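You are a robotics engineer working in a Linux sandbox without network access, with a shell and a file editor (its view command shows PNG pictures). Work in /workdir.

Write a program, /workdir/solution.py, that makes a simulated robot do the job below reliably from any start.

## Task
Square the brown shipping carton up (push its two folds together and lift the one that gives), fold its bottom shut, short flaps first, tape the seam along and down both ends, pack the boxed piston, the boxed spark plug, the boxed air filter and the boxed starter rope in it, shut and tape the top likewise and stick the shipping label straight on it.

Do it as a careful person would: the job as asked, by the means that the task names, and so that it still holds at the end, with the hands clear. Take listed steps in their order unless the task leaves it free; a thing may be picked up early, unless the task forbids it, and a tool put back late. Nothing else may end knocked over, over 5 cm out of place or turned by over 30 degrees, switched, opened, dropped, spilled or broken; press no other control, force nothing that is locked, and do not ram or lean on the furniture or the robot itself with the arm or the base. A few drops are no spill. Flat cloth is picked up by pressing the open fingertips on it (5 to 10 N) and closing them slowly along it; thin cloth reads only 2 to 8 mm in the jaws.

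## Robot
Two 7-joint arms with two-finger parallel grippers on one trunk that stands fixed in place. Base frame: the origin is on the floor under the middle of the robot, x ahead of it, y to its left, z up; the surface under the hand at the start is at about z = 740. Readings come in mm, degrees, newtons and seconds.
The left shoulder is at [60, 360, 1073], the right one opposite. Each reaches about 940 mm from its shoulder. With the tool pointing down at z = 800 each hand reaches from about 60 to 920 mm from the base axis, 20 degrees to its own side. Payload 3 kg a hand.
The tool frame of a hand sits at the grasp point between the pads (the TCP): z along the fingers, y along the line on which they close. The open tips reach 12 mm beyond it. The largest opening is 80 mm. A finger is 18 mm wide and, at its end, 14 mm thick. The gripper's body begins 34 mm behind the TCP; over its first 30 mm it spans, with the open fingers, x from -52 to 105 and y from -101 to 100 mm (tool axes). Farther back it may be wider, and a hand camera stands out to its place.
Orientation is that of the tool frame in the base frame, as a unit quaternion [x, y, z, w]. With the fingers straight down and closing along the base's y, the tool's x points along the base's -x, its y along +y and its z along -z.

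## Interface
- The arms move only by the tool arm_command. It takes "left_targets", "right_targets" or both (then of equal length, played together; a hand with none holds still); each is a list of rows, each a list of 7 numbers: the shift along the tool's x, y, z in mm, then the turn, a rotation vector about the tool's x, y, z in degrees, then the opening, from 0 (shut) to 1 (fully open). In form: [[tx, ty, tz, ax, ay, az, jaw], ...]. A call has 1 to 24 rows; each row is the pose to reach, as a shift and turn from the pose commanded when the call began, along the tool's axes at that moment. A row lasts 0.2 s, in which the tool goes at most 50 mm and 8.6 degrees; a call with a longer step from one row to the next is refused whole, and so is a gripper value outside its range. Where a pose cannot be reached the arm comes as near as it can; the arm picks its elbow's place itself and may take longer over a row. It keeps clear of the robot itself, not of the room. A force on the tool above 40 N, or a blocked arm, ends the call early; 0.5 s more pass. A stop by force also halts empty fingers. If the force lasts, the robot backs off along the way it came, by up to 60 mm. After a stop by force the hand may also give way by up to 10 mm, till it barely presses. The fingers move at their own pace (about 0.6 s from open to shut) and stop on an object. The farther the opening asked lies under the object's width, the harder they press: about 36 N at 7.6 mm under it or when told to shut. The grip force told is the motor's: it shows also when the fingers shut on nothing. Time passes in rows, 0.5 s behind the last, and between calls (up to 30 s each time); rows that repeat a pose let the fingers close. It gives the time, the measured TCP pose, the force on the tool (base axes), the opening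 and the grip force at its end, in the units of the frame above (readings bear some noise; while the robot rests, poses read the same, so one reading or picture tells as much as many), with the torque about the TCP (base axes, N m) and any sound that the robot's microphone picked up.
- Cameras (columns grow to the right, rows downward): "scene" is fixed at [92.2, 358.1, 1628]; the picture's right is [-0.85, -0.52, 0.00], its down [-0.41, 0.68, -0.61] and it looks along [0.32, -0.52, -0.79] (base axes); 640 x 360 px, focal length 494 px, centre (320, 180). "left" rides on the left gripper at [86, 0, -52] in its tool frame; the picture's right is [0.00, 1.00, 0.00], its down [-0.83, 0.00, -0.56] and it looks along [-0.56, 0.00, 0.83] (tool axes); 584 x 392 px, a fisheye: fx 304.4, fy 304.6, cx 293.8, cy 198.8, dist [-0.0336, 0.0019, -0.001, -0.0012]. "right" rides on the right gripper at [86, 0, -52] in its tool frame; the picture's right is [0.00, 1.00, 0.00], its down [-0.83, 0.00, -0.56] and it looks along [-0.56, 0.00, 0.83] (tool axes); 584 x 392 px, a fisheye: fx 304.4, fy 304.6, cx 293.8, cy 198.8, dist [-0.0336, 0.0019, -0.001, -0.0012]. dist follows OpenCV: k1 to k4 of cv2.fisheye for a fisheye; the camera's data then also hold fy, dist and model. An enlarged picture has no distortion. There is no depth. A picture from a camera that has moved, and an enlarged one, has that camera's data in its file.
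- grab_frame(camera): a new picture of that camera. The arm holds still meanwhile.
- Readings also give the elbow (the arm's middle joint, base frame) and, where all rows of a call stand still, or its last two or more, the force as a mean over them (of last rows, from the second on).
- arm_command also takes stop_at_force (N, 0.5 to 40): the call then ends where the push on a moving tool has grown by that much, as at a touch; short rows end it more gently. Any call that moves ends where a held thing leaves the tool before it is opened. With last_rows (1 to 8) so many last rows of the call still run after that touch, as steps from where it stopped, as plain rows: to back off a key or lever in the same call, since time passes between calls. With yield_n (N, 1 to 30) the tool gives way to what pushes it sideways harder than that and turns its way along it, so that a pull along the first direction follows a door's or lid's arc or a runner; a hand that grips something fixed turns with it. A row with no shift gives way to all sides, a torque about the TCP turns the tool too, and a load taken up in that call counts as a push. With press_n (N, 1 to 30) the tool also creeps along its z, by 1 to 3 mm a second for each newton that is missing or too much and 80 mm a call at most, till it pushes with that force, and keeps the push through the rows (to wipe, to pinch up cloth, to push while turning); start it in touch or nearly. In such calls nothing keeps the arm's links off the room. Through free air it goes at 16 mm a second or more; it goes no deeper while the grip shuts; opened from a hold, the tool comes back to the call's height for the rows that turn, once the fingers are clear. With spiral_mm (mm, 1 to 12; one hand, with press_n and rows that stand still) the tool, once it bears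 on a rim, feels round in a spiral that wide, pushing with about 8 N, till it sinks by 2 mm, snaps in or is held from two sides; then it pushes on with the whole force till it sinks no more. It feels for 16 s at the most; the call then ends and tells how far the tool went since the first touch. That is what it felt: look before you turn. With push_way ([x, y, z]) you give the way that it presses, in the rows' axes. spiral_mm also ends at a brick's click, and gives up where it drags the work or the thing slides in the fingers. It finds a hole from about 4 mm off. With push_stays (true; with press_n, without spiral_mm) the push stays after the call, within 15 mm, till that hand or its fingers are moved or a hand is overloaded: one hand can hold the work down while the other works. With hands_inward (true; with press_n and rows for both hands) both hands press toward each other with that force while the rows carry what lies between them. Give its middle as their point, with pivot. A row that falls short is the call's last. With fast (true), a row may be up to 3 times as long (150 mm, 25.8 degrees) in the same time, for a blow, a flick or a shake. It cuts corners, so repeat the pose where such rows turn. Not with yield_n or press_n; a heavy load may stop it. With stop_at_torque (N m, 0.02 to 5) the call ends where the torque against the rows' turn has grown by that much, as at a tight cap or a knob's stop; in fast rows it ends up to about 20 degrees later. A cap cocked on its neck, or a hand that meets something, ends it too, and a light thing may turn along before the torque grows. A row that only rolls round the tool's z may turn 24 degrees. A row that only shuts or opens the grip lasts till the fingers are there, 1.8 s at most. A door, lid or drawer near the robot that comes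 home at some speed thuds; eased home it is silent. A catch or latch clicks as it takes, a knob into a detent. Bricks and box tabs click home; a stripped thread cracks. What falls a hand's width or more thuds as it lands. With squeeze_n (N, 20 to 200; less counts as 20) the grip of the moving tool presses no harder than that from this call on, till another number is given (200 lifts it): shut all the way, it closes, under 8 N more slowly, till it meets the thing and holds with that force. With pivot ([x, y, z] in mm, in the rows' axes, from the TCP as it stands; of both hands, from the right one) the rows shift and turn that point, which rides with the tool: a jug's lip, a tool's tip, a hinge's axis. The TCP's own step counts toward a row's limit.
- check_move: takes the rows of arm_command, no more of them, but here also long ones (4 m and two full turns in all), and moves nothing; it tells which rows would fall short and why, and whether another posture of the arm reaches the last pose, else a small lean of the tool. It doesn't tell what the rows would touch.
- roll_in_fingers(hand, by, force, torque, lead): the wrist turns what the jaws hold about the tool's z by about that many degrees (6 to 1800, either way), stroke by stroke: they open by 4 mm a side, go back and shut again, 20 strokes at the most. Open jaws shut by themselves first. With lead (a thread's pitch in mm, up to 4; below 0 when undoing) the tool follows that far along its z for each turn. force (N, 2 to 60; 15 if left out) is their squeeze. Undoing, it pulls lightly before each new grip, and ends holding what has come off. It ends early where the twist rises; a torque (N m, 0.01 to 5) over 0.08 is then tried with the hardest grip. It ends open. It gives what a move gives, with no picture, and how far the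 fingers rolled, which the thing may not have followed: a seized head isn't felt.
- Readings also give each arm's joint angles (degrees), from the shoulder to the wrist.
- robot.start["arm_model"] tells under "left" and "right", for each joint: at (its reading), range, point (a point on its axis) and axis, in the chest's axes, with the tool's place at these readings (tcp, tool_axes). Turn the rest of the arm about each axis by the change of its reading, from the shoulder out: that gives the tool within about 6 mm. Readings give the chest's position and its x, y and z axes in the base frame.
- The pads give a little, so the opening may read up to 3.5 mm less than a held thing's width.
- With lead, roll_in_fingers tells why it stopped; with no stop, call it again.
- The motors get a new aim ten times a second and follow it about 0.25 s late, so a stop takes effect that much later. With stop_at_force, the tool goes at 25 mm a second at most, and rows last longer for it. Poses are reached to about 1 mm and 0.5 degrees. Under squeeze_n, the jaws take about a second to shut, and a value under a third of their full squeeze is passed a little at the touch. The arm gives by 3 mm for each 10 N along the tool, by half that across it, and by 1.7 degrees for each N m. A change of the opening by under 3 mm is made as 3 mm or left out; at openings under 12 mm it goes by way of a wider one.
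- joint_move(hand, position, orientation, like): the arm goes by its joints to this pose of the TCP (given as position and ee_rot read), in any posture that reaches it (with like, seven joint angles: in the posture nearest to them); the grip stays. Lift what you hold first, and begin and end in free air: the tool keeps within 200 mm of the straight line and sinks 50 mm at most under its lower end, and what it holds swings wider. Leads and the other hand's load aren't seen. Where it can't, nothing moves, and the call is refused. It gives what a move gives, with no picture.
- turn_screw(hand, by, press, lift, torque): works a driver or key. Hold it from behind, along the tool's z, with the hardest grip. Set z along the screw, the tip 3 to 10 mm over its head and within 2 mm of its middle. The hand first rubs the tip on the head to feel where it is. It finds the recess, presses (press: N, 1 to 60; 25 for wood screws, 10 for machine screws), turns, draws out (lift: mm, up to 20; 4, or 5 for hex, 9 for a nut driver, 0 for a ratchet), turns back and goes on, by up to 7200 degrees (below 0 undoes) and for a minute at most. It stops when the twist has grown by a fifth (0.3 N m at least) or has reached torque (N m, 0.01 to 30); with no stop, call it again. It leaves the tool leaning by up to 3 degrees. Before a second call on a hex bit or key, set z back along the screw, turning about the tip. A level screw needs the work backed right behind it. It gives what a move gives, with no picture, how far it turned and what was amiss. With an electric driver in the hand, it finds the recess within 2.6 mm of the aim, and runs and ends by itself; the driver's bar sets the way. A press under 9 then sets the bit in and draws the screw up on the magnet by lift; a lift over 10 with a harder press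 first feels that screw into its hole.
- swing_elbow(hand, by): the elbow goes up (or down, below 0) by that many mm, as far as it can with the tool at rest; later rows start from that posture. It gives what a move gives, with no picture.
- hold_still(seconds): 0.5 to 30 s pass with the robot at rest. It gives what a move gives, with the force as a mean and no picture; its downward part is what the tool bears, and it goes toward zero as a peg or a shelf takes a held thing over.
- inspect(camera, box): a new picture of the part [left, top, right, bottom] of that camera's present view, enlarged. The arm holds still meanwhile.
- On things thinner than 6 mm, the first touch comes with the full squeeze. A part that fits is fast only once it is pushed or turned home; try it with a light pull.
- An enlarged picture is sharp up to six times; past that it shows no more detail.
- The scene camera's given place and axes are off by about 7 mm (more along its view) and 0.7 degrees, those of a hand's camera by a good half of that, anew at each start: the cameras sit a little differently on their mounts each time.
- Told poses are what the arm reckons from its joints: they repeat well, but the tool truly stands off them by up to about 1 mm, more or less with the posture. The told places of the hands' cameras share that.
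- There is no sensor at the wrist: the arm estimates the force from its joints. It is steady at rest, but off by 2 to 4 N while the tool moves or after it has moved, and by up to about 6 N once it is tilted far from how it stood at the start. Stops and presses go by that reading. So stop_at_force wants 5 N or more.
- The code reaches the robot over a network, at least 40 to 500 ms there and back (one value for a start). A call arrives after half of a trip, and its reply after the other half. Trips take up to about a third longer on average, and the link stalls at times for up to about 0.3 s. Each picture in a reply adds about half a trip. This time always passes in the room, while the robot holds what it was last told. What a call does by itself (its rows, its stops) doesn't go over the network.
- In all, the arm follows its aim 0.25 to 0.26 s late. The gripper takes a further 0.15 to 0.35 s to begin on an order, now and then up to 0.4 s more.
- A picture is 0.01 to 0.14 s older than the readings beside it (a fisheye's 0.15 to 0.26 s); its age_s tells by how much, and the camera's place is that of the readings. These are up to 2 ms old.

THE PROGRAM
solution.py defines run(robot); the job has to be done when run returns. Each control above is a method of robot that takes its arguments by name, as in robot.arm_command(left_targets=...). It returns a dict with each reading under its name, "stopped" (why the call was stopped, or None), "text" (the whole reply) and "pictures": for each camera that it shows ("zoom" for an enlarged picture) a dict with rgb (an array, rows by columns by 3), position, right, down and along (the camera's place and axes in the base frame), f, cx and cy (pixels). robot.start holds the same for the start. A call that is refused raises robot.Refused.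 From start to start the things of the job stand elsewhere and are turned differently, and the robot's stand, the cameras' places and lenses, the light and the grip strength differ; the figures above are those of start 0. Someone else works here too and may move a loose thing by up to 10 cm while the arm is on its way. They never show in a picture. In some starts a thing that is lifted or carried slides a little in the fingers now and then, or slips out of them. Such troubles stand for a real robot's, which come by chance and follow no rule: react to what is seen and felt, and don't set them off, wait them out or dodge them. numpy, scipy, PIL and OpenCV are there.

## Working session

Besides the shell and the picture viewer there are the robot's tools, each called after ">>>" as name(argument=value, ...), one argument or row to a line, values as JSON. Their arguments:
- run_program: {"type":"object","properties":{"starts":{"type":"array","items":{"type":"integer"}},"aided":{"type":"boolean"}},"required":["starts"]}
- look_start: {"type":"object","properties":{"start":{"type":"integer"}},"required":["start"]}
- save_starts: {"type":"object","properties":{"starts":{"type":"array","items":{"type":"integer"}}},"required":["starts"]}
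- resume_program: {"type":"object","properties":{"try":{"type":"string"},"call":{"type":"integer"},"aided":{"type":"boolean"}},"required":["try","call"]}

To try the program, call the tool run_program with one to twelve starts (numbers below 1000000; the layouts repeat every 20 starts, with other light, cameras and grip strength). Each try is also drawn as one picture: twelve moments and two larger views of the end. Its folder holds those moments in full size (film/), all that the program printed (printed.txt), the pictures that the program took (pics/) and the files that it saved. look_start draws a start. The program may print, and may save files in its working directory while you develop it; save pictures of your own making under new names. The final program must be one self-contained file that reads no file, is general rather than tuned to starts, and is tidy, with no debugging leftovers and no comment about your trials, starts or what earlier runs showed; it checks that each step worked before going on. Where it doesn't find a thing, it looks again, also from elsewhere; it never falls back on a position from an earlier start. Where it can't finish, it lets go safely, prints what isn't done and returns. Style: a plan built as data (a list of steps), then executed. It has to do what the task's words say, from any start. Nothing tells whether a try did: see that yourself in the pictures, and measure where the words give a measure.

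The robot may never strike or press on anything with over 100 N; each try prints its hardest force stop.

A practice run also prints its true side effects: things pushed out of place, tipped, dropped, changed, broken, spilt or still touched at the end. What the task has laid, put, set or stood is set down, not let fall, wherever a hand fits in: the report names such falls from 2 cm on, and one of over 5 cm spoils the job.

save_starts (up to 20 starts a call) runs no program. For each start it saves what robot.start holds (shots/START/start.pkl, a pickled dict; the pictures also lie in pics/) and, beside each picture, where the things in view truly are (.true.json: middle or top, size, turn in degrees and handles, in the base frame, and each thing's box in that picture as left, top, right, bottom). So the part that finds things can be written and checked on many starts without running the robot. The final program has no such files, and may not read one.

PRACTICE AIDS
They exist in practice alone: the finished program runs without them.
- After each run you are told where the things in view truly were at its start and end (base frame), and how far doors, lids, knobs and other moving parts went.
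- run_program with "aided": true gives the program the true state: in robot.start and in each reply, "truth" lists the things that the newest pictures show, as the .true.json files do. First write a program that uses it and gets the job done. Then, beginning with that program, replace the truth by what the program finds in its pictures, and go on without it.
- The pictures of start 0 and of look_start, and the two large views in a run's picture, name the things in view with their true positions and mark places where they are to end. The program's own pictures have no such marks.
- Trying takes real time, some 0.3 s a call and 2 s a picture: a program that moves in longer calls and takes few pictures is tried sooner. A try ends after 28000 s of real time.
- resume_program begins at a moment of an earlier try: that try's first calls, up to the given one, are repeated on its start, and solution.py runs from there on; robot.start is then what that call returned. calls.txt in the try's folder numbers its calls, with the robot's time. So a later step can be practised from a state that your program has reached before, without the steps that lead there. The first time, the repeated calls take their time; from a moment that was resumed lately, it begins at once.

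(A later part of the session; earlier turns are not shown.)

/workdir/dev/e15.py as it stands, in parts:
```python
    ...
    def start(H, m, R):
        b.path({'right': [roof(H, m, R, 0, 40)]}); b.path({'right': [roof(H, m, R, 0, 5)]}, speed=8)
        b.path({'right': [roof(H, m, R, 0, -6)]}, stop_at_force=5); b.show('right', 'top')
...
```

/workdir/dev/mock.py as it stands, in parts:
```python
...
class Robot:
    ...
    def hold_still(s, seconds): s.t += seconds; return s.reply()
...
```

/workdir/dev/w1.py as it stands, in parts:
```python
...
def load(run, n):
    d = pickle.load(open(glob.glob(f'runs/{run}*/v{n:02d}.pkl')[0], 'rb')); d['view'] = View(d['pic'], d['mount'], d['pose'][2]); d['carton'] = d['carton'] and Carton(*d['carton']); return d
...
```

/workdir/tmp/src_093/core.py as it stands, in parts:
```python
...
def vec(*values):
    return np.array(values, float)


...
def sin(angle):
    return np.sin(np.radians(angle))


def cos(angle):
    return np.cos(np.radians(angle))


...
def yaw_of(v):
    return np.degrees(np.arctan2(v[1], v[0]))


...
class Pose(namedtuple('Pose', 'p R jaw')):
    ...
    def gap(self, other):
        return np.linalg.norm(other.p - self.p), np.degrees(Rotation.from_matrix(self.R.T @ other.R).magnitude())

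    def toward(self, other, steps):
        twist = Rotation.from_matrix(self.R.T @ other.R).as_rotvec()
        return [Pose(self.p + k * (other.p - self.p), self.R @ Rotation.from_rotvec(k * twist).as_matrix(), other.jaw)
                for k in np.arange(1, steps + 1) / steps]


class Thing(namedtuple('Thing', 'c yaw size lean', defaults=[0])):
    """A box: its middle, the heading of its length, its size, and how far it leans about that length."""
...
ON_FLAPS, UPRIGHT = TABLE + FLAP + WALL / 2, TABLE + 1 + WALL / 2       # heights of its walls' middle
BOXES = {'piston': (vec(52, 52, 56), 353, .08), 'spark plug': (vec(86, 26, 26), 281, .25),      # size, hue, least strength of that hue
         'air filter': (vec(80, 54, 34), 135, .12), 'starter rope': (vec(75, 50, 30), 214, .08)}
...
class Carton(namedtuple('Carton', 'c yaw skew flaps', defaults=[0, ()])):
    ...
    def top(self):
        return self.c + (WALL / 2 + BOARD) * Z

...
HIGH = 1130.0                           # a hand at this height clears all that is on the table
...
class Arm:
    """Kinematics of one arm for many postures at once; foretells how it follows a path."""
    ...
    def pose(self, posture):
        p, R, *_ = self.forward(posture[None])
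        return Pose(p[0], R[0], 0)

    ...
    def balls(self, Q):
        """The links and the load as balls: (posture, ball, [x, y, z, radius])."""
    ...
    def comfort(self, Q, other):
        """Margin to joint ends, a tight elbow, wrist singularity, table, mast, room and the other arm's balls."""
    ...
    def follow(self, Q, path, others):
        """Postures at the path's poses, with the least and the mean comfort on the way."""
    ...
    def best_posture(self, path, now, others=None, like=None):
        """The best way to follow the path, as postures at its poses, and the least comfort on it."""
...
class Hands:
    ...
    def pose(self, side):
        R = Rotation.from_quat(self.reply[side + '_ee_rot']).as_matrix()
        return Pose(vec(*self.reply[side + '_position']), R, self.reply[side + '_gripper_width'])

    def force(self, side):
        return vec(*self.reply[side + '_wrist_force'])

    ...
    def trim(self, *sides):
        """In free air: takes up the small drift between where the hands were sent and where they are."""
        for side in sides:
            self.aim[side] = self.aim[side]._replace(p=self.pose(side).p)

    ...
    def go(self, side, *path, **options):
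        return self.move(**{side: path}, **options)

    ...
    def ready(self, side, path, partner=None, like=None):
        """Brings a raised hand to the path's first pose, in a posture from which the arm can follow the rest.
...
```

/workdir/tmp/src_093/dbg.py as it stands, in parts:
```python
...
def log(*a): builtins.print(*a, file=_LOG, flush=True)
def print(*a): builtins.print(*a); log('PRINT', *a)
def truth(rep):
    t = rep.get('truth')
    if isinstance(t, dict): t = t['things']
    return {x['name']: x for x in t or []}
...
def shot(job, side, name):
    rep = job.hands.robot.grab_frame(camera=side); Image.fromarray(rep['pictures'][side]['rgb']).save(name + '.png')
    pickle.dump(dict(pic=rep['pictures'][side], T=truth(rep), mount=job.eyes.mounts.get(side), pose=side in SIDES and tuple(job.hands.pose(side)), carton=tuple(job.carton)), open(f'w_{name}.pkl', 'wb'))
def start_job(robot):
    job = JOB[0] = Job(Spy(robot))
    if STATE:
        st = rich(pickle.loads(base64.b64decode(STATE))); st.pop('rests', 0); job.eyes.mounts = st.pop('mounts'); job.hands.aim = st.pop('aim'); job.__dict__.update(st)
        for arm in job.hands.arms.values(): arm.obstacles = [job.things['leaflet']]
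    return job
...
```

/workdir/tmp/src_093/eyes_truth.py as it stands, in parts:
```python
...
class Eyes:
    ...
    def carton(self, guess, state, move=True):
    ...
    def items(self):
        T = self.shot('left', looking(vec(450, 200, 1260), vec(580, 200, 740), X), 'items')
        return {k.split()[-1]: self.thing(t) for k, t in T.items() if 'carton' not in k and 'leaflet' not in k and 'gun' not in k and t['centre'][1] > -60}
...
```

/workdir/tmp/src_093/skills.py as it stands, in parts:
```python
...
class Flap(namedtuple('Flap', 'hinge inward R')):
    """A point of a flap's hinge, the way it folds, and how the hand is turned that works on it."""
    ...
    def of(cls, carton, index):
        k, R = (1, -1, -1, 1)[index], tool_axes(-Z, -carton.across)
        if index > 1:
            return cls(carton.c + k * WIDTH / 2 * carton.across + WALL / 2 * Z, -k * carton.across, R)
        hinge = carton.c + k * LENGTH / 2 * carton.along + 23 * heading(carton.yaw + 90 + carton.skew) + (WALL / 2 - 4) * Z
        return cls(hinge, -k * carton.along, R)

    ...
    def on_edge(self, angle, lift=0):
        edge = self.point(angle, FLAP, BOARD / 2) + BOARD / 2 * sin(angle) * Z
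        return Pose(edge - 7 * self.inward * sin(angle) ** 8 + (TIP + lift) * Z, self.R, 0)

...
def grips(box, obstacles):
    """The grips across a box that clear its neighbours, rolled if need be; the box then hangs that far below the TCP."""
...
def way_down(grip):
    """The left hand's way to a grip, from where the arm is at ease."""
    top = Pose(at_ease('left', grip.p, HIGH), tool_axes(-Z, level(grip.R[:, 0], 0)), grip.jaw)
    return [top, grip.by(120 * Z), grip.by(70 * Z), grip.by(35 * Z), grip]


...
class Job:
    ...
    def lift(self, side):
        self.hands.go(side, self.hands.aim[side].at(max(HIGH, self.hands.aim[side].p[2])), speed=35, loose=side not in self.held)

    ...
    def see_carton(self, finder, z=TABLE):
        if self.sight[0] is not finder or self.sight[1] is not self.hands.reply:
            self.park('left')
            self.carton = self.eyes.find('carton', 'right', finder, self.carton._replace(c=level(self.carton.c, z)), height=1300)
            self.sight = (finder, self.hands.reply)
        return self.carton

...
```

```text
truly, at the end (base frame, mm): brown shipping carton middle [397.0, -84.0, 876.0], turned -131.0 degrees; boxed piston middle [445.0, 160.0, 768.0], turned 167.0 degrees; brown shipping carton inside top [462.0, -141.0, 921.0], turned -131.0 degrees; boxed spark plug middle [452.0, 254.0, 753.0], turned 89.0 degrees; boxed air filter middle [567.0, 220.0, 757.0], turned -159.0 degrees; boxed starter rope middle [549.0, 108.0, 755.0], turned 12.0 degrees; shipping label middle [741.0, 195.0, 815.0], turned -64.0 degrees; brown shipping carton right bottom flap middle [409.0, -202.0, 925.0], turned to 88.1 degrees (shut 90.0, open 0.0); brown shipping carton right wall middle [380.0, -234.0, 876.0], turned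 to 88.7 degrees (shut 90.0, open 0.0); brown shipping carton back bottom flap middle [502.0, -182.0, 958.0], turned to 43.9 degrees (shut 90.0, open 0.0); red tape gun middle [595.0, -508.0, 769.0], turned 2.0 degrees; brown shipping carton back wall middle [525.0, -201.0, 876.0], turned to 91.3 degrees (shut 90.0, open 0.0); brown shipping carton front bottom flap middle [419.0, -104.0, 959.0], turned to 43.0 degrees (shut 90.0, open 0.0); brown shipping carton left bottom flap middle [512.0, -83.0, 925.0], turned to 88.0 degrees (shut 90.0, open 0.0); brown shipping carton left wall middle [541.0, -51.0, 876.0], turned to 88.7 degrees (shut 90.0, open 0.0)
truly, parts that move: brown shipping carton back bottom flap turns from 90 (shut) to 0 (open) degrees: 0 at the start, -1.5 to 88.4 on the way, 43.9 at the end; brown shipping carton back wall turns from 90 (shut) to 0 (open) degrees: 178 at the start, 45 to 178 on the way, 91.3 at the end; brown shipping carton front bottom flap turns from 90 (shut) to 0 (open) degrees: 0 at the start, -1.5 to 88.6 on the way, 43 at the end; brown shipping carton left bottom flap turns from 90 (shut) to 0 (open) degrees: 0 at the start, -0.3 to 154.1 on the way, 88 at the end; brown shipping carton back top flap turns from 90 (shut) to 0 (open) degrees: 0 at the start, -3.6 to 5.1 on the way, 0.6 at the end; brown shipping carton left wall turns from 90 (shut) to 0 (open) degrees: 2 at the start, 2 to 135 on the way, 88.7 at the end; brown shipping carton front top flap turns from 90 (shut) to 0 (open) degrees: 0 at the start, -2.1 to 5.3 on the way, 1.1 at the end; brown shipping carton left top flap turns from 90 (shut) to 0 (open) degrees: 0 at the start, 0 to 0 on the way, 0 at the end
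Trying to tape the bottom: the long flaps are jammed.
Trying to tape the bottom: the seam is not taped.
Trying to tape the bottom: the right arm has no posture for this.
Trying to tape the bottom: the seam is not taped.
Trying to tape the bottom: the right arm has no posture for this.
Trying to tape the bottom: the seam is not taped.
Trying to tape the bottom: the right arm has no posture for this.
Trying to tape the bottom: the seam is not taped.
Trying to tape the bottom: the right arm has no posture for this.
Trying to tape the bottom: the seam is not taped.
Trying to tape the bottom: the right arm has no posture for this.
Trying to tape the bottom: the seam is not taped.
GAVE UP tape the bottom

start 715: the program ran to its end; ended at 1049 s after 514 calls; force stops 0; side effects: none; picture: runs/093_start715/film.png
truly, at the start (base frame, mm): brown shipping carton middle [558.0, -82.0, 742.0], turned -103.0 degrees; boxed piston middle [438.0, 133.0, 768.0], turned -67.0 degrees; brown shipping carton inside top [514.0, -72.0, 828.0], turned -103.0 degrees; boxed spark plug middle [655.0, 300.0, 753.0], turned 103.0 degrees; boxed air filter middle [556.0, 242.0, 757.0], turned -158.0 degrees; boxed starter rope middle [542.0, 113.0, 755.0], turned -68.0 degrees; shipping label middle [760.0, 175.0, 815.0], turned -74.0 degrees; brown shipping carton back top flap middle [611.0, -268.0, 752.0], turned to 0.0 degrees (shut 90.0, open 0.0); brown shipping carton back wall middle [520.0, -247.0, 752.0], turned to 178.0 degrees (shut 90.0, open 0.0); brown shipping carton back bottom flap middle [428.0, -227.0, 752.0], turned to 0.0 degrees (shut 90.0, open 0.0); brown shipping carton front top flap middle [649.0, -103.0, 742.0], turned to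 0.0 degrees (shut 90.0, open 0.0); brown shipping carton left top flap middle [653.0, -68.0, 749.0], turned to 0.0 degrees (shut 90.0, open 0.0); brown shipping carton left wall middle [566.0, -48.0, 749.0], turned to 2.0 degrees (shut 90.0, open 0.0); red tape gun middle [594.0, -456.0, 769.0], turned 2.0 degrees; brown shipping carton front bottom flap middle [466.0, -61.0, 742.0], turned to 0.0 degrees (shut 90.0, open 0.0); brown shipping carton left bottom flap middle [478.0, -28.0, 749.0], turned to 0.0 degrees (shut 90.0, open 0.0)
truly, at the end (base frame, mm): brown shipping carton middle [580.0, -235.0, 792.0], turned -126.0 degrees; shipping label middle [475.0, -160.0, 845.0], turned 144.0 degrees; brown shipping carton right top flap middle [464.0, -247.0, 839.0], turned to 89.9 degrees (shut 90.0, open 0.0); brown shipping carton right wall middle [439.0, -282.0, 792.0], turned to 90.2 degrees (shut 90.0, open 0.0); red tape gun middle [599.0, -458.0, 769.0], turned 1.0 degrees; brown shipping carton front top flap middle [545.0, -209.0, 843.0], turned to 90.2 degrees (shut 90.0, open 0.0)
truly, parts that move: brown shipping carton back top flap turns from 90 (shut) to 0 (open) degrees: 0 at the start, -3.6 to 90.3 on the way, 90.2 at the end; brown shipping carton back wall turns from 90 (shut) to 0 (open) degrees: 178 at the start, 45 to 178 on the way, 89.8 at the end; brown shipping carton back bottom flap turns from 90 (shut) to 0 (open) degrees: 0 at the start, -1.5 to 90.3 on the way, 90 at the end; brown shipping carton front top flap turns from 90 (shut) to 0 (open) degrees: 0 at the start, -2.5 to 90.3 on the way, 90.2 at the end; brown shipping carton left top flap turns from 90 (shut) to 0 (open) degrees: 0 at the start, -0.4 to 153.5 on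 the way, 89.9 at the end; brown shipping carton left wall turns from 90 (shut) to 0 (open) degrees: 2 at the start, 2 to 135 on the way, 90.2 at the end; brown shipping carton front bottom flap turns from 90 (shut) to 0 (open) degrees: 0 at the start, -1.7 to 90.3 on the way, 90 at the end; brown shipping carton left bottom flap turns from 90 (shut) to 0 (open) degrees: 0 at the start, -0.3 to 154.5 on the way, 89.7 at the end
done

start 718: the program ran to its end; ended at 1197 s after 520 calls; force stops 0; side effects: none; picture: runs/093_start718/film.png
truly, at the start (base frame, mm): brown shipping carton middle [547.0, -132.0, 742.0], turned -78.0 degrees; boxed piston middle [510.0, 48.0, 768.0], turned 49.0 degrees; brown shipping carton inside top [504.0, -141.0, 828.0], turned -78.0 degrees; boxed spark plug middle [432.0, 210.0, 753.0], turned 66.0 degrees; boxed air filter middle [686.0, 247.0, 757.0], turned 5.0 degrees; boxed starter rope middle [636.0, 109.0, 755.0], turned -129.0 degrees; shipping label middle [752.0, 130.0, 815.0], turned -95.0 degrees; brown shipping carton back wall middle [582.0, -298.0, 752.0], turned to 178.0 degrees (shut 90.0, open 0.0); brown shipping carton back top flap middle [674.0, -278.0, 752.0], turned to 0.0 degrees (shut 90.0, open 0.0); brown shipping carton right wall middle [590.0, -333.0, 745.0], turned to 2.0 degrees (shut 90.0, open 0.0); brown shipping carton back bottom flap middle [491.0, -317.0, 752.0], turned to 0.0 degrees (shut 90.0, open 0.0); brown shipping carton right bottom flap middle [502.0, -351.0, 745.0], turned to -0.0 degrees (shut 90.0, open 0.0); brown shipping carton front top flap middle [639.0, -112.0, 742.0], turned to 0.0 degrees (shut 90.0, open 0.0); brown shipping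 carton left wall middle [540.0, -97.0, 749.0], turned to 2.0 degrees (shut 90.0, open 0.0); brown shipping carton left top flap middle [628.0, -79.0, 749.0], turned to 0.0 degrees (shut 90.0, open 0.0); brown shipping carton front bottom flap middle [455.0, -151.0, 742.0], turned to 0.0 degrees (shut 90.0, open 0.0)
truly, at the end (base frame, mm): brown shipping carton middle [588.0, -234.0, 792.0], turned -125.0 degrees; shipping label middle [478.0, -160.0, 845.0], turned 145.0 degrees; brown shipping carton right top flap middle [469.0, -250.0, 839.0], turned to 89.9 degrees (shut 90.0, open 0.0); brown shipping carton right wall middle [446.0, -286.0, 792.0], turned to 88.3 degrees (shut 90.0, open 0.0); red tape gun middle [602.0, -507.0, 769.0], turned 1.0 degrees; brown shipping carton front top flap middle [553.0, -209.0, 843.0], turned to 90.2 degrees (shut 90.0, open 0.0)
truly, parts that move: brown shipping carton back wall turns from 90 (shut) to 0 (open) degrees: 178 at the start, 45 to 178 on the way, 91.7 at the end; brown shipping carton back top flap turns from 90 (shut) to 0 (open) degrees: 0 at the start, -3.8 to 90.3 on the way, 90.2 at the end; brown shipping carton right wall turns from 90 (shut) to 0 (open) degrees: 2 at the start, 2 to 135 on the way, 88.3 at the end; brown shipping carton back bottom flap turns from 90 (shut) to 0 (open) degrees: 0 at the start, -1.5 to 90.3 on the way, 90 at the end; brown shipping carton right bottom flap turns from 90 (shut) to 0 (open) degrees: -0 at the start, -0 to 153.2 on the way, 89.7 at the end; brown shipping carton front top flap turns from 90 (shut) to 0 (open) degrees: 0 at the start, -2.1 to 90.3 on the way, 90.2 at the end; brown shipping carton left wall turns from 90 (shut) to 0 (open) degrees: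 2 at the start, 2 to 135 on the way, 88.3 at the end; brown shipping carton left top flap turns from 90 (shut) to 0 (open) degrees: 0 at the start, -0.4 to 154.8 on the way, 89.9 at the end
done
```

```bash
cd /workdir; dev/sum 093 130 6 | grep -v "^7: PRINT Trying to tape the bottom: the right\|seam is not" | cut -c1-150; awk '/^== 7/,/^== 8/' runs/093_start714/log.txt | head -48 | cut -c1-235 | grep -v "grasp+\|put_back+\|ready+"
```

```text
## 093_start701 == end [1112s] real 1311 grip g41
7: REFUSED joint_move it found no way there; nothing moved
## 093_start703 == end [1287s] real 3333 grip g25
10: > #243 heard: thud
10: STOP #243 stopped in row 11 (left hand): the held thing left the tool
10: PRINT Trying to pack the piston: stopped in row 11 (left hand): the held thing left the tool
10: PRINT Trying to pack the piston: the piston is not in the carton.
20: PRINT Trying to lay the label on: the label is not on the carton.
20: PRINT Trying to lay the label on: the label is not to be seen.
## 093_start704 == end [1096s] real 1293 grip g42
## 093_start707 == end [1182s] real 1437 grip g30
## 093_start708 == end [1032s] real 1238 grip g24
## 093_start710 == end [1107s] real 1352 grip g31
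11: > #254 the left forearm leant on something, up to 35 N
11: STOP #254 stopped in row 10 (left hand): the arm was blocked (forearm on something outside)
11: PRINT Trying to pack the spark plug: stopped in row 10 (left hand): the arm was blocked (forearm on something outside)
11: PRINT Trying to pack the spark plug: the spark plug is not in the carton.
16: STOP #390 stopped in row 5 (right hand): the force on the tool passed its limit at 49 N (the readings are from after the stop)
16: PRINT Trying to fold the first long top flap: stopped in row 5 (right hand): the force on the tool passed its limit at 49 N (t
## 093_start711 == end [1100s] real 1299 grip g35
## 093_start712 == end [1090s] real 1320 grip g33
14: REFUSED joint_move it found no way there; nothing moved
## 093_start713 == end [1099s] real 1302 grip g24
## 093_start714 == 7 tape the bottom [292s] #132 real 352 grip g33
7: PRINT Trying to tape the bottom: the long flaps are jammed.
## 093_start715 == end [1049s] real 1295 grip g43
## 093_start718 == end [1197s] real 1418 grip g20
== 7 tape the bottom [292s] #132 real 352
   v17 carton .25,.95/.32,1.00 [ 510.5 -188.3] 243.5 err [ 0.5 -0.3] 0.5 skew -1 [ 80. 110.  39.  43.] |  -117 90 bb=44 fb=39 lb=87 lw=89 rb=88 1s
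   v18 gun .75,1.00/.75,1.00/.39,1.00 [ 557.4 -526.1] 1.7 err [-0.1 -1.9] -0.3 0s
   jm right [-116.   54.  125.  116.  -48.   74. -166.]
   v19 gun .70,1.00/.70,1.00/.41,1.00 [ 556.6 -523.1] 1.4 err [-0.9  1.1] -0.6 0s
   MOVED red tape gun [ 594. -506.  769.] [594.0, -508.0, 1270.0] 2.0 0
   gun in hand (array([37.9, 16.6,  0.6]), 2.0, 0) False
   jm right [-35.  44.  89.  88.  20. 100. -94.]
  . #151 hold_shut+4 | r z1047 d[-0.  -0.3 -0.4] F[ 1.1  1.7 -1.8] w22.0 g42 T[-27. -33. -24.] | qr [-14,67,66,59,2,109,-108]
  . #153 hold_shut+7 | l z1020 d[-0.9 -0.8 -0.9] F[ 1.4 -0.6 -1.7] w79.9 | r z1047 d[-0.1 -0.3 -0.4] F[ 2.2  1.3 -3.5] w22.0 g43 T[-19. -19. -17.] | ql [35,30,23,95,2,36,-33]
  . #155 hold_shut+9 | l z961 d[ 1.7 -1.  15.2] F[ 1.3 -1.  23.1] w52.7 | r z1047 d[-0.5 -0.2 -0.1] F[ 2.1  1.4 -3.5] w22.0 g42 T[-18. -19. -19.] | ql [36,34,22,98,0,27,-34]
   @ ['tape', 'g', 'hold_shut', 'require']
PRINT Trying to tape the bottom: the long flaps are jammed.
  . #156 feel_for_loss+3 | l z960 d[ 1.6 -1.  15.1] F[ 1.6 -0.9 22.9] w52.7 | r z1047 d[-0.5 -0.1 -0.1] F[ 2.1  1.4 -3.4] w22.0 g43 T[-19. -20. -18.] | qr [-14,67,66,60,2,109,-108]
  . #157 back_off+4 | l z958 d[1.2 1.4 2.3] F[0.6 0.6 4.5] w70.9 | r z1047 d[-0.1 -0.3 -0.3] F[ 1.7  1.4 -3.2] w22.0 g43 T[-21. -23. -21.] | ql [35,34,22,97,2,29,-35]
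  . #158 back_off+5 | l z1000 d[0.5 0.6 0.1] F[ 0.8  0.8 -1.3] w70.7 | r z1047 d[-0.1 -0.3 -0.3] F[ 1.8  1.4 -3. ] w22.0 g43 T[-20. -24. -19.] | ql [34,31,23,96,2,34,-34]
  . #159 back_off+8 | l z1000 d[0.4 0.7 0.3] F[ 0.7 -1.1 -1.7] w70.7 | r z1047 d[-0.1 -0.3 -0.4] F[ 1.7  1.6 -3.3] w22.0 g43 T[-20. -24. -16.] | ql [28,18,28,116,10,27,-39]
  . #160 withdraw+1 | r z1047 d[-0.  -0.4 -0.4] F[ 1.9  1.6 -3.7] w22.0 g43 T[-15. -20. -17.] | ql [27,2,28,108,-1,70,-29]
  . #161 back_off+4 | r z1057 d[-0.4 -0.3 -0.3] F[ 0.2  1.4 -2.7] w22.0 g43 T[-29. -35. -32.] | qr [-8,69,65,50,2,112,-106]
  . #162 back_off+5 | r z1078 d[0.4 0.3 0.4] F[ 1.6  2.2 -3.5] w22.0 g43 T[-21. -19.  -9.] | qr [-6,68,65,46,3,114,-105]
   jm right [  9.   4.   8.  90.   8. 112.  19.]
   v20 shut_carton .08,.86 NONE  0s
   v20 shut_carton .18,.97 [ 460.4 -145.6] 228.9 err [-0.6 -3.1] -0.1 skew -1 [ 80. 110.  39.  43.] |  -131 90 bb=44 fb=43 lb=88 lw=89 rb=88 0s
   v20 taped 0.42
   @ ['check_taped', 'require']
PRINT Trying to tape the bottom: the seam is not taped.
   v21 carton .24,.95/.31,1.00 [ 460.7 -142.4] 228.7 err [-0.3  0.1] -0.3 skew -1 [ 80. 115.  45.  43.] |  -131 90 bb=44 fb=43 lb=88 lw=89 rb=88 2s
```

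```bash
cd /workdir; awk '/^== 5/,/^== 7/' runs/093_start714/log.txt | cut -c1-170 | sed 's/ | q.*//' | grep -v "ready+\|lift+"; python3 - <<'EOF'
import re, glob, collections
H = collections.defaultdict(list)
for f in sorted(glob.glob('/workdir/runs/0[789]*/log.txt')):
    s = open(f).read()
    for step, keys in ((7, ('fb', 'bb')), (18, ('ft', 'bt'))):
        m = re.search(rf'^== {step} .*?\n(?:.*\n){{0,3}}?.*? carton .*\| (.*)', s, re.M)
        if m:
            for k in keys:
                v = re.search(k + r'=(\d+)', m.group(1))
                if v: H[k].append(int(v.group(1)))
for k, v in H.items(): print(k, sorted(collections.Counter(v).items()))
EOF
```

```text
== 5 fold the first long bottom flap [252s] #110 real 301
  . #112 tip_flap+3 | r z1050 d[-0.4 -0.2  0.3] F[0.3 2.  1.3] w0.0 g34 T[-12.  -5.  -9.]
  . #113 tip_flap+5 | r z1029 d[-0.   0.1 -0.6] F[-0.3  2.   2.1] w0.0 g34 T[-13. -18.  -4.]
  . #114 tip_flap+6 | r z1025 d[0. 0. 0.] F[0.7 1.9 2.1] w0.0 g33 T[ -9. -10.  -9.]
  . #115 tip_flap+8 | r z1018 d[-0.7  0.5  3.9] F[-2.6  3.1  9.2] w0.0 g34 T[-10. -11. -15.]
  . #116 tip_flap+9 | r z943 d[-0.4 -0.2  1.4] F[1.6 0.1 5.3] w0.0 g33 T[  0. -10. -10.]
  . #117 tip_flap+10 | r z1052 d[-0.7 -1.   0. ] F[ 0.2  2.1 -0.5] w0.0 g33 T[-17.  -4. -15.]
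   v15 carton .23,.94/.30,1.00 [ 508.9 -185.4] 243.6 err [ 1.9 -0.9] -0.4 skew -2 [ 85. 109.  44.] |  -116 90 fb=44 lb=89 lw=88 rb=85 1s
== 6 fold the second long bottom flap [272s] #121 real 327
  . #123 tip_flap+3 | r z1049 d[-0.6 -0.8  0. ] F[0.  0.9 2. ] w0.0 g33 T[-1. -5. -6.]
  . #124 tip_flap+5 | r z1030 d[-0.2  0.2  0.1] F[-0.1 -0.7  1.3] w0.0 g33 T[ 8. -2. -5.]
  . #125 tip_flap+6 | r z1025 d[0. 0. 0.] F[ 0.  -0.7  2.2] w0.0 g34 T[14.  3. -5.]
  . #126 tip_flap+8 | r z1020 d[ 2.1 -0.3  5.2] F[ 1.  -2.1 10.6] w0.0 g33 T[  0. -10. -14.]
  . #127 tip_flap+9 | r z943 d[0.3 0.4 1.6] F[-1.3  2.8  5.6] w0.0 g33 T[-20. -13.  -7.]
  . #128 tip_flap+10 | r z1052 d[-0.1  0.2 -0.3] F[-0.2  1.4  0.3] w0.0 g33 T[-20.  -9. -20.]
   v16 carton .24,.95/.32,1.00 [ 510.3 -188.1] 243.3 err [ 0.3 -0.1] 0.3 skew -0 [ 80. 109.  39.  44.] |  -117 90 bb=44 fb=39 lb=87 lw=89 rb=88 1s
== 7 tape the bottom [292s] #132 real 352
fb [(39, 12), (40, 1), (41, 1), (42, 2), (43, 7), (44, 20)]
bb [(44, 40), (45, 3)]
ft [(44, 28), (45, 1)]
bt [(43, 9), (44, 20)]
```

```bash
cd /workdir; python3 - <<'EOF'
import re, glob, numpy as np
for f in sorted(glob.glob('/workdir/runs/0[789]*/log.txt')):
    s = open(f).read()
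    m = re.search(r'^== 6 .*?^== 7', s, re.M | re.S); m5 = re.search(r'^== 5 .*?^== 6', s, re.M | re.S)
    if not m or not m5: continue
    a = re.findall(r' carton \S+ \[(.*?)\] (\S+) err \[(.*?)\] .*fb=(\d+)', m5.group(0)); b = re.findall(r' carton .*fb=(\d+)', m.group(0))
    t = re.search(r'tip_flap\+9 \| r z(\d+) d\[(.*?)\] F\[(.*?)\]', m.group(0)); q = re.search(r'tip_flap\+9 .*qr (\S+)', m.group(0))
    if a and b and t:
        yaw = np.radians(float(a[-1][1]) + 90); ac = np.array([np.cos(yaw), np.sin(yaw)]); e = np.array(a[-1][2].split(), float) @ ac; F = np.array(t.group(3).split(), float)
        print(f[14:26].replace('_start', '/'), a[-1][3], b[-1], f'e{e:.1f} Fa{F[:2] @ ac:.0f}', end=' | ')
EOF
```

```text
076/500 44 39 e-1.5 Fa-2 | 076/501 44 42 e2.3 Fa-2 | 076/504 44 43 e-0.0 Fa-1 | 076/507 44 44 e0.3 Fa-1 | 076/508 44 44 e-1.6 Fa-2 | 076/509 45 44 e-0.2 Fa-2 | 076/510 44 44 e0.6 Fa-3 | 076/514 44 44 e1.6 Fa-0 | 076/515 43 41 e1.4 Fa-1 | 089/600 44 43 e-1.0 Fa-0 | 089/602 44 44 e-1.6 Fa-0 | 089/603 44 44 e1.8 Fa1 | 089/605 44 42 e2.5 Fa-1 | 089/609 44 44 e-0.2 Fa-2 | 089/612 44 44 e2.3 Fa-0 | 089/613 44 43 e-1.8 Fa0 | 089/616 44 44 e1.9 Fa-1 | 089/617 44 44 e0.5 Fa2 | 089/618 44 44 e-2.4 Fa-4 | 089/619 44 44 e4.1 Fa-3 | 093/701 43 43 e1.5 Fa-1 | 093/703 44 44 e1.1 Fa-0 | 093/704 44 44 e-0.3 Fa-1 | 093/707 44 44 e0.5 Fa-1 | 093/708 44 43 e2.8 Fa-1 | 093/710 44 39 e4.5 Fa-2 | 093/712 44 43 e0.2 Fa-0 | 093/713 44 44 e2.4 Fa-1 | 093/714 44 39 e2.1 Fa-2 | 093/715 44 39 e-0.2 Fa-2 | 093/718 44 40 e-0.5 Fa-0 | 
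```

```bash
cd /workdir; cat > tmp/x5.py <<'EOF'
def A(job, tag):
    r = job.hands.robot; T = truth(r.grab_frame(camera='scene')) | truth(r.grab_frame(camera='right'))
    log('  A', tag, ' '.join(f"{n.split()[3][0]}={t['now']:.1f}" for n, t in T.items() if n.endswith('bottom flap')), job.hands.force('right'))
def piecewise(job, index, angle, final, hold, verbose):
    hands = job.hands; job.sight = (None, None); carton = job.see_carton(find_carton, ON_FLAPS); flap = Flap.of(carton, index); on_edge = flap.on_edge
    job.carton = carton._replace(flaps=(*carton.flaps[:2], 44, 44))
    hands.ready('right', [on_edge(angle).at(HIGH), on_edge(angle), on_edge(80), on_edge(90), on_edge(90).at(HIGH)])
    hands.go('right', on_edge(angle, 25), speed=35); hands.trim('right'); hands.go('right', on_edge(angle, 5), speed=8)
    if angle < 10:
        hands.go('right', on_edge(angle, -7), touch=5); felt = np.clip(hands.aim['right'].p[2] - on_edge(angle).p[2], -3, 3)
        hands.go('right', *[on_edge(at, felt + lift) for at, lift in ((0, -4), (5, -5), (10, -5), (20, -3.5), (30, -1))], speed=5)
    for at in np.linspace(40, final, 5):
        hands.go('right', on_edge(at), speed=8)
        if verbose or at == final: A(job, f'{index} at {at:.0f}')
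        if verbose and at > 70: shot(job, 'right', f'at{at:.0f}')
    if hold: hands.robot.hold_still(seconds=hold); A(job, f'held {hold}')
    for at in (70, 55, 40):
        hands.go('right', on_edge(at, 5), speed=18)
        if verbose: A(job, f'back {at}')
    hands.go('right', on_edge(40, 45), speed=18); job.lift('right'); A(job, f'RESULT {index} final {final} hold {hold}')
def run(robot):
    job = start_job(robot)
    try:
        A(job, 'start'); piecewise(job, 3, 0, 91, 0, True)
        piecewise(job, 2, 42, 91, 0, False); piecewise(job, 3, 42, 91, 6, False); piecewise(job, 2, 42, 97, 0, False); piecewise(job, 3, 42, 97, 0, False)
        robot.hold_still(seconds=30); A(job, 'after 30 s')
    except Exception: log(traceback.format_exc()[-900:])
EOF
src/mk 093_start714 6 -x tmp/x5.py; awk '/^== 11/,/^== 12/' runs/093_start710/log.txt | head -24 | cut -c1-200 | grep -v "grasp+\|ready+" | head -16
```

```text
resume 093_start714 121
ok 1888 lines
== 11 pack the spark plug [513s] #247 real 654
   v27 box spark plug .52,.75 [484.3 361.3] 74.2 err [0.3 0.3] 0.2 0s
   v27 box starter rope .45,.69 [447.2 156.4] -55.7 err [ 0.2 -0.6] -1.7 0s
   v27 box air filter .48,.86 [554.1 141.7] 74.5 err [-0.9 -0.3] 0.5 0s
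   jm left [ -56.  -36.   46.  133.   26.   75. -129.]
   > #254 the left forearm leant on something, up to 35 N
   STOP #254 stopped in row 10 (left hand): the arm was blocked (forearm on something outside); the commanded pose is now the measured one
   @ ['pack', 'grasp', 'go', 'move', 'move']
PRINT Trying to pack the spark plug: stopped in row 10 (left hand): the arm was blocked (forearm on something outside); the commanded pose is now the measured one.
  . #255 back_off+4 | l z864 d[-0.6 -0.3 -0.1] F[-1.3 -0.6 -2.5] w68.0 | ql [-65,10,59,149,-20,28,-94]
  . #256 back_off+5 | l z1000 d[-0.4 -0.6  0.1] F[ 0.4  1.2 -3.4] w68.0 | ql [-58,-22,54,144,22,52,-126]
  . #257 withdraw+1 | ql [-55,-31,44,131,22,73,-128]
   jm left [  2. -33.   6. 142.   4.  71.   6.]
   v28 carton .28,1.00 [ 497.8 -201. ] 238.8 err [0.6 0.3] -0.2 skew 1 [] |  -121 90 lw=88 rw=88 0s
   @ ['check_packed', 'require']
PRINT Trying to pack the spark plug: the spark plug is not in the carton.
```

>>> resume_program(
  try="093_start714",
  call=121,
  aided=true,
)

```text
start 714: the program ran to its end; ended at 436 s after 126 calls; force stops 0; side effects: none; picture: runs/094_start714/film.png
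truly, at the start (base frame, mm): brown shipping carton middle [669.0, -99.0, 742.0], turned -94.0 degrees; boxed piston middle [445.0, 160.0, 768.0], turned 167.0 degrees; brown shipping carton inside top [625.0, -96.0, 828.0], turned -94.0 degrees; boxed spark plug middle [452.0, 254.0, 753.0], turned 89.0 degrees; boxed air filter middle [567.0, 220.0, 757.0], turned -159.0 degrees; boxed starter rope middle [549.0, 108.0, 755.0], turned 12.0 degrees; shipping label middle [741.0, 195.0, 815.0], turned -64.0 degrees; brown shipping carton back bottom flap middle [564.0, -263.0, 752.0], turned to 0.0 degrees (shut 90.0, open 0.0); brown shipping carton back wall middle [658.0, -269.0, 752.0], turned to 178.0 degrees (shut 90.0, open 0.0); brown shipping carton front bottom flap middle [576.0, -93.0, 742.0], turned to 0.0 degrees (shut 90.0, open 0.0); brown shipping carton left bottom flap middle [582.0, -58.0, 749.0], turned to 0.0 degrees (shut 90.0, open 0.0); brown shipping carton back top flap middle [752.0, -275.0, 752.0], turned to 0.0 degrees (shut 90.0, open 0.0); brown shipping carton left wall middle [672.0, -64.0, 749.0], turned to 2.0 degrees (shut 90.0, open 0.0); brown shipping carton front top flap middle [763.0, -106.0, 742.0], turned to 0.0 degrees (shut 90.0, open 0.0); brown shipping carton left top flap middle [762.0, -70.0, 749.0], turned to 0.0 degrees (shut 90.0, open 0.0); red tape gun middle [594.0, -506.0, 769.0], turned 2.0 degrees
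truly, at the end (base frame, mm): brown shipping carton middle [434.0, -146.0, 876.0], turned -117.0 degrees; boxed piston middle [445.0, 160.0, 768.0], turned 167.0 degrees; brown shipping carton inside top [511.0, -185.0, 921.0], turned -117.0 degrees; boxed spark plug middle [452.0, 254.0, 753.0], turned 89.0 degrees; boxed air filter middle [567.0, 220.0, 757.0], turned -159.0 degrees; boxed starter rope middle [549.0, 108.0, 755.0], turned 12.0 degrees; shipping label middle [741.0, 195.0, 815.0], turned -64.0 degrees; brown shipping carton back bottom flap middle [556.0, -213.0, 953.0], turned to 52.9 degrees (shut 90.0, open 0.0); brown shipping carton front bottom flap middle [463.0, -161.0, 955.0], turned to 50.1 degrees (shut 90.0, open 0.0); brown shipping carton right bottom flap middle [476.0, -258.0, 924.0], turned to 88.7 degrees (shut 90.0, open 0.0); brown shipping carton left bottom flap middle [544.0, -116.0, 924.0], turned to 88.7 degrees (shut 90.0, open 0.0); brown shipping carton back wall middle [586.0, -229.0, 876.0], turned to 91.7 degrees (shut 90.0, open 0.0); brown shipping carton left wall middle [565.0, -79.0, 876.0], turned to 88.3 degrees (shut 90.0, open 0.0); brown shipping carton back top flap middle [586.0, -228.0, 783.0], turned to 1.1 degrees (shut 90.0, open 0.0); brown shipping carton left top flap middle [565.0, -79.0, 787.0], turned to -0.0 degrees (shut 90.0, open 0.0); brown shipping carton front top flap middle [434.0, -146.0, 783.0], turned to 1.1 degrees (shut 90.0, open 0.0)
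truly, parts that move: brown shipping carton back bottom flap turns from 90 (shut) to 0 (open) degrees: 0 at the start, -1.5 to 90.3 on the way, 52.9 at the end; brown shipping carton back wall turns from 90 (shut) to 0 (open) degrees: 178 at the start, 45 to 178 on the way, 91.7 at the end; brown shipping carton front bottom flap turns from 90 (shut) to 0 (open) degrees: 0 at the start, -1.5 to 90.3 on the way, 50.1 at the end; brown shipping carton left bottom flap turns from 90 (shut) to 0 (open) degrees: 0 at the start, -0.3 to 154.1 on the way, 88.7 at the end; brown shipping carton back top flap turns from 90 (shut) to 0 (open) degrees: 0 at the start, -3.4 to 6.3 on the way, 1.1 at the end; brown shipping carton left wall turns from 90 (shut) to 0 (open) degrees: 2 at the start, 2 to 135 on the way, 88.3 at the end; brown shipping carton front top flap turns from 90 (shut) to 0 (open) degrees: 0 at the start, -2.1 to 5.3 on the way, 1.1 at the end; brown shipping carton left top flap turns from 90 (shut) to 0 (open) degrees: 0 at the start, 0 to 0 on the way, -0 at the end
```

```bash
cd /workdir; grep "  A \|Trace\|Error" runs/094_start714/log.txt | cut -c1-110
```

```text
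  A start b=-1.3 f=44.0 r=84.6 l=88.7 [1.1 1.8 0.7]
  A 3 at 40 b=34.7 f=39.3 l=86.6 r=86.1 [ 1.8  0.2 10.2]
  A 3 at 53 b=49.4 f=39.3 l=87.2 r=87.3 [1.3 2.  9.6]
  A 3 at 66 b=62.3 f=39.3 l=88.1 r=88.2 [-0.4  1.4  7.6]
  A 3 at 78 b=75.9 f=39.3 l=88.9 r=89.0 [-0.4  1.9  6.7]
  A 3 at 91 b=88.3 f=39.3 l=89.6 [0.  1.9 5.5]
  A back 70 b=65.1 f=39.3 l=88.0 r=88.7 [0.1 1.2 0.6]
  A back 55 b=49.6 f=39.3 l=87.4 r=88.0 [ 0.3  1.  -0.2]
  A back 40 b=46.5 f=39.3 l=87.4 r=87.8 [-1.7  1.  -0.7]
  A RESULT 3 final 91 hold 0 b=46.5 f=39.3 l=87.4 r=87.8 [0.2 1.  0.5]
  A 2 at 91 f=88.4 b=46.2 r=89.6 l=89.7 [-0.2  0.9  5. ]
  A RESULT 2 final 91 hold 0 f=47.4 b=46.2 l=88.0 r=87.9 [-1.   1.4 -1. ]
  A 3 at 91 b=89.3 f=47.2 r=89.7 l=89.7 [0.5 0.8 5.5]
  A held 6 b=89.3 f=47.2 l=89.7 [0.5 0.8 5.5]
  A RESULT 3 final 91 hold 6 b=52.4 f=47.2 r=88.5 l=88.3 [ 0.6  1.2 -0.8]
  A 2 at 97 f=90.3 b=52.2 l=90.1 r=90.2 [-3.3 -3.6 19.8]
  A RESULT 2 final 97 hold 0 f=50.3 b=52.2 l=88.5 r=88.6 [-0.8  1.2  0.3]
  A 3 at 97 b=90.3 f=50.2 r=90.1 l=90.2 [-3.4 -3.  20. ]
  A RESULT 3 final 97 hold 0 b=52.9 f=50.1 r=88.7 l=88.7 [-0.8  1.2 -0.6]
  A after 30 s b=52.9 f=50.1 r=88.7 l=88.7 [-0.8  1.2 -0.6]
```

```bash
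cd /workdir; grep -A3 "jm left \[ -56" runs/093_start710/log.txt | cut -c1-200 | head -3; grep "#254\|#253" runs/093_start710/log.txt | grep '^  \.' | cut -c1-200; awk '/^== 11/,/^== 12/' runs/093_start710/log.txt | grep -A4 "jm left" | tail -22 | grep "jm\|grasp+[0-9] " | cut -c1-160 | head -5; cat > tmp/t1.py <<'EOF'
import sys, os, pickle
os.chdir('/workdir')
for f in ('core', 'view', 'find', 'skills', 'plan'): exec(open(f'src/{f}.py').read())
np.set_printoptions(precision=0, suppress=True, linewidth=200)
st = pickle.load(open('shots/10/start.pkl', 'rb')); L = Arm(st, 'left')
for q in ([-56,-36,46,133,26,75,-129], [-65,10,59,149,-20,28,-94]):
    B = L.balls(vec(*q)[None])[0]; i = np.argmax(B[:, 1] + B[:, 3]); print(L.pose(vec(*q)).p, i, B[i], 'elbow', B[5:7, :3].mean(0), 'fore', B[7], B[13], L.comfort(vec(*q)[None], None))
EOF
python3 tmp/t1.py
```

```text
   jm left [ -56.  -36.   46.  133.   26.   75. -129.]
  . #253 ready+22 | ql [-56,-36,46,133,26,75,-129]
   > #254 the left forearm leant on something, up to 35 N
  . #253 ready+22 | ql [-56,-36,46,133,26,75,-129]
  . #254 grasp+3 | l z854 d[0. 0. 0.] F[ 0.8 -0.1 -1.8] w48.1 | ql [-62,10,58,150,-22,26,-91]
   jm left [ -56.  -36.   46.  133.   26.   75. -129.]
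  . #273 grasp+3 | l z839 d[ 0.3 -0.  -0.1] F[ 0.2  1.5 -0.2] w48.1 | ql [-119,-16,124,150,32,25,-130]
  . #276 grasp+9 | l z804 d[ 0.1 -0.2 -0.2] F[1.2 0.5 0.5] w48.1 | ql [-128,-22,135,148,44,22,-138]
   jm left [49. 37.  4. 66. -2. 77. 21.]
   jm left [  2. -33.   6. 142.   4.  71.   6.]
[ 487.  366. 1131.] 25 [ 513.  458. 1195.   24.] elbow [  31.  211. 1362.] fore [  62.  185. 1434.   60.] [ 404.  331. 1337.   60.] [19.]
[493. 383. 862.] 6 [ 160.  457. 1371.   60.] elbow [ 165.  418. 1377.] fore [ 238.  431. 1412.   60.] [ 410.  399. 1071.   60.] [1.]
```

```bash
cd /workdir; cat >> tmp/t1.py <<'EOF'
box = Thing(vec(484.3, 361.3, 753), 74.2, BOXES['spark plug'][0]); q0 = vec(-56,-36,46,133,26,75,-129); top = L.pose(q0)
far = [Thing(vec(0, -900, 0), 0, vec(1, 1, 1))]
for g in grips(box, far):
    if g.merit < 4.9: continue
    way = way_down(g.pose); b, m = L.best_posture(way, vec(2,-33,6,142,4,71,6))
    print('grip', round(yaw_of(g.pose.R[:, 0])), 'best', b[0], b[-1], round(m, 1))
    if top.gap(way[0])[1] < 10:
        dense = [way[0]] + [x for a, b in zip(way, way[1:]) for x in a.toward(b, 3)]
        tr, least, _ = L.follow(q0[None], dense, [None] * len(dense))
        for q, p in list(zip(tr[0], dense))[:8]: B = L.balls(q[None])[0]; print('   ', round(p.p[2]), q, 'y', round((B[:, 1] + B[:, 3])[:16].max()), L.comfort(q[None], None))
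print(L.low, L.high)
EOF
python3 tmp/t1.py | tail -n +3; grep -h "leant\|blocked" runs/0[6-9]*/log.txt | grep -v "PRINT" | cut -c1-110 | sort | uniq | head
```

```text
grip 74 best [ -61.  -39.   49.  133.   29.   77. -132.] [-132.  -29.  141.  144.   57.   21. -148.] 15.5
    1130 [ -56.  -36.   46.  133.   26.   75. -129.] y 428 [19.]
    1050 [ -57.  -32.   52.  141.   28.   63. -129.] y 428 [18.]
    969 [ -61.  -24.   61.  147.   28.   48. -128.] y 431 [18.]
    889 [ -83.   -6.   84.  151.   13.   30. -116.] y 451 [18.]
    872 [ -95.  -12.   99.  152.   26.   27. -126.] y 435 [18.]
    856 [-110.  -14.  114.  150.   29.   27. -127.] y 432 [18.]
    839 [-117.  -17.  122.  150.   35.   26. -131.] y 428 [18.]
    827 [-120.  -19.  126.  149.   39.   25. -134.] y 428 [18.]
grip -106 best [-59. -39.  49. 133.  29.  77.  49.] [-131.  -29.  142.  145.   57.   21.   34.] 11.3
[-164.  -99. -164.    6. -164.  -33. -209.] [164.  99. 164. 174. 164. 179. 119.]
   > #254 the left forearm leant on something, up to 35 N
   > #7 the left forearm leant on something, up to 18 N
   > #76 the left forearm leant on something, up to 42 N
   STOP #146 stopped in row 8 (right hand): the arm was blocked (arm near the robot's body); the commanded pos
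   STOP #254 stopped in row 10 (left hand): the arm was blocked (forearm on something outside); the commanded 
   STOP #47 stopped in row 2 (right hand): the arm was blocked (arm near the robot's body); the commanded pose
   STOP #7 stopped in row 1 (left hand): the arm was blocked; the commanded pose is now the measured one
   STOP #76 stopped in row 6 (left hand): the arm was blocked; the commanded pose is now the measured one
```

```bash
cd /workdir; awk '/^== 15/,/^== 17/' runs/093_start710/log.txt | sed 's/ | q.*//' | cut -c1-190 | grep -v "ready+\|lift+\|crease_flap\|back_off\|withdraw" | sed -n 8,26p; awk '/^== 20/,/^== 21/' runs/093_start703/log.txt | sed 's/ | q.*//' | cut -c1-170 | grep -v "ready+\|jm " | head -34
```

```text
   v40 carton .25,.91/.32,.98 [ 497.6 -199.3] 235.5 err [ 0.6 -0.8] -0.5 skew 3 [88. 90.] |  -124 90 lt=83 lw=88 rt=83 rw=88 1s
== 16 fold the first long top flap [781s] #383 real 930
   jm right [-14. -31.  37. 134.  19.  72.  48.]
  . #386 tip_flap+3 | r z966 d[0.3 0.3 0.2] F[-1.5  0.1 -0.7] w0.0 g24 T[-23. -13.   5.]
  . #387 tip_flap+5 | r z945 d[-0.1 -0.2  0. ] F[-1.3  1.2  2.1] w0.0 g24 T[-21.  -9.  11.]
  . #388 tip_flap+6 | r z941 d[0. 0. 0.] F[-0.8  1.1 -0.1] w0.0 g25 T[-27.   3.   2.]
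  . #389 tip_flap+8 | r z934 d[-0.5  1.9  3.8] F[-6.5  3.3 12.1] w0.0 g24 T[-27.   7.  -2.]
   STOP #390 stopped in row 5 (right hand): the force on the tool passed its limit at 49 N (the readings are from after the stop); the commanded pose is now the measured one
  . #390 tip_flap+9 | r z931 d[0. 0. 0.] F[-1.6  2.9  0.1] w0.0 g0 T[-39. -12.   2.]
   @ ['fold', 'tip_flap', 'go', 'move', 'move']
PRINT Trying to fold the first long top flap: stopped in row 5 (right hand): the force on the tool passed its limit at 49 N (the readings are from after the stop); the commanded pose is now 
   MOVED boxed piston [ 462. -176.  771.] [474.0, -181.0, 771.0] 146.0 0
   MOVED boxed spark plug [ 524. -218.  757.] [535.0, -227.0, 757.0] -34.0 0
   MOVED boxed air filter [ 529. -221.  787.] [539.0, -230.0, 786.0] 145.0 0
   MOVED boxed starter rope [ 464. -179.  816.] [475.0, -186.0, 814.0] 56.0 0
   v41 carton .32,.98/.34,.98 [ 511.5 -207.3] 236.2 err [ 2.5 -1. ] -0.8 skew 1 [85. 91.  5.] |  -123 90 bt=11 lt=83 lw=90 rt=83 rw=90 1s
   @ ['check_folded', 'require']
PRINT Trying to fold the first long top flap: the flap stands at 5 degrees.
   v42 carton .32,.93/.37,.98 [ 510.2 -206.7] 236.7 err [ 1.2 -0.5] -0.3 skew -0 [84. 90.  7.] |  -123 90 bt=11 lt=83 lw=90 rt=83 rw=90 1s
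== 20 lay the label on [1149s] #505 real 1295
   v52 shut_carton .21,.89 [ 494.1 -192.6] 239.5  skew 1 [103. 107.  46.  44.] | bt=90 ft=90 lt=90 lw=89 rt=90 rw=89 0s
   v53 label .67,.87 [631.1 239.4] 272.6 err [-1.9  1.4] -0.4 0s
  . #516 lay_label+9 | l z874 d[ 0.2 -0.4  0.1] F[1.4 0.1 0. ] w56.0
  . #517 lay_label+11 | l z834 d[-0.4  0.9 -0.1] F[-1.3 -1.  -1.4] w56.0
  . #518 lay_label+12 | l z836 d[1.  0.4 1.6] F[0.6 0.7 2.3] w0.3 g25 T[-27. -59. -24.]
  . #519 lay_label+13 | l z885 d[-0.5  0.2  0.4] F[ 0.9  0.  -3.1] w0.3 g25 T[  0. -34.   1.]
  . #522 lay_label+14 | l z1010 d[ 0.4  0.5 -0.9] F[ 3.6  0.8 -0.2] w0.3 g25 T[-13.  18. -19.]
  . #523 lay_label+15 | l z932 d[-0.2  0.4  0.3] F[ 1.8 -0.2 -1. ] w0.3 g25 T[-18.  -7.  -2.]
  . #524 lay_label+17 | l z877 d[ 0.2  0.1 -0.3] F[ 3.4  0.2 -0.9] w0.3 g25 T[-10.  30.   9.]
  . #525 lay_label+18 | l z877 d[ 0.   0.2 -0.7] F[ 3.3  0.1 -1.3] w16.4
  . #526 lay_label+19 | l z902 d[-0.1 -0.2 -0.5] F[ 3.8  0.1 -3.2] w16.4
  . #527 lay_label+20 | l z1020 d[-0.5 -0.2  0. ] F[ 3.3 -0.1 -2. ] w16.4
  . #528 withdraw+1
   MOVED shipping label [633. 238. 815.] [455.0, -169.0, 845.0] 149.0 0
   v54 shut_carton .24,.77 [ 494.2 -191.6] 239.4 err [-0.8  0.9] 0.4 skew 1 [103. 107.  46.  44.] |  -121 90 bt=90 ft=90 lt=90 lw=89 rt=90 rw=89 0s
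   v54 label .70,.34 NONE  0s
   @ ['label_on_carton', 'require']
PRINT Trying to lay the label on: the label is not on the carton.
   v55 shut_carton .24,.79 [ 494.4 -191.6] 239.2 err [-0.6  0.9] 0.2 skew 1 [103. 107.  46.  44.] |  -121 90 bt=90 ft=90 lt=90 lw=89 rt=90 rw=89 0s
   v56 label .48,.00 NONE  0s
   v56 label .52,.00 NONE  0s
   v57 label .49,.00 NONE  0s
   v57 label .55,.00 NONE  0s
   v58 label .47,.00 NONE  0s
   v58 label .49,.00 NONE  0s
   @ ['lay_label', 'see', 'find']
PRINT Trying to lay the label on: the label is not to be seen.
   v59 shut_carton .25,.79 [ 494.2 -191.2] 238.9 err [-0.8  1.3] -0.1 skew 1 [103. 107.  46.  44.] |  -121 90 bt=90 ft=90 lt=90 lw=89 rt=90 rw=89 0s
   v59 label .70,.62 [ 454.7 -168.2] 330.1 err [-0.3  0.8] 1.1 0s
== 21 press the label down [1255s] #551 real 3068
```

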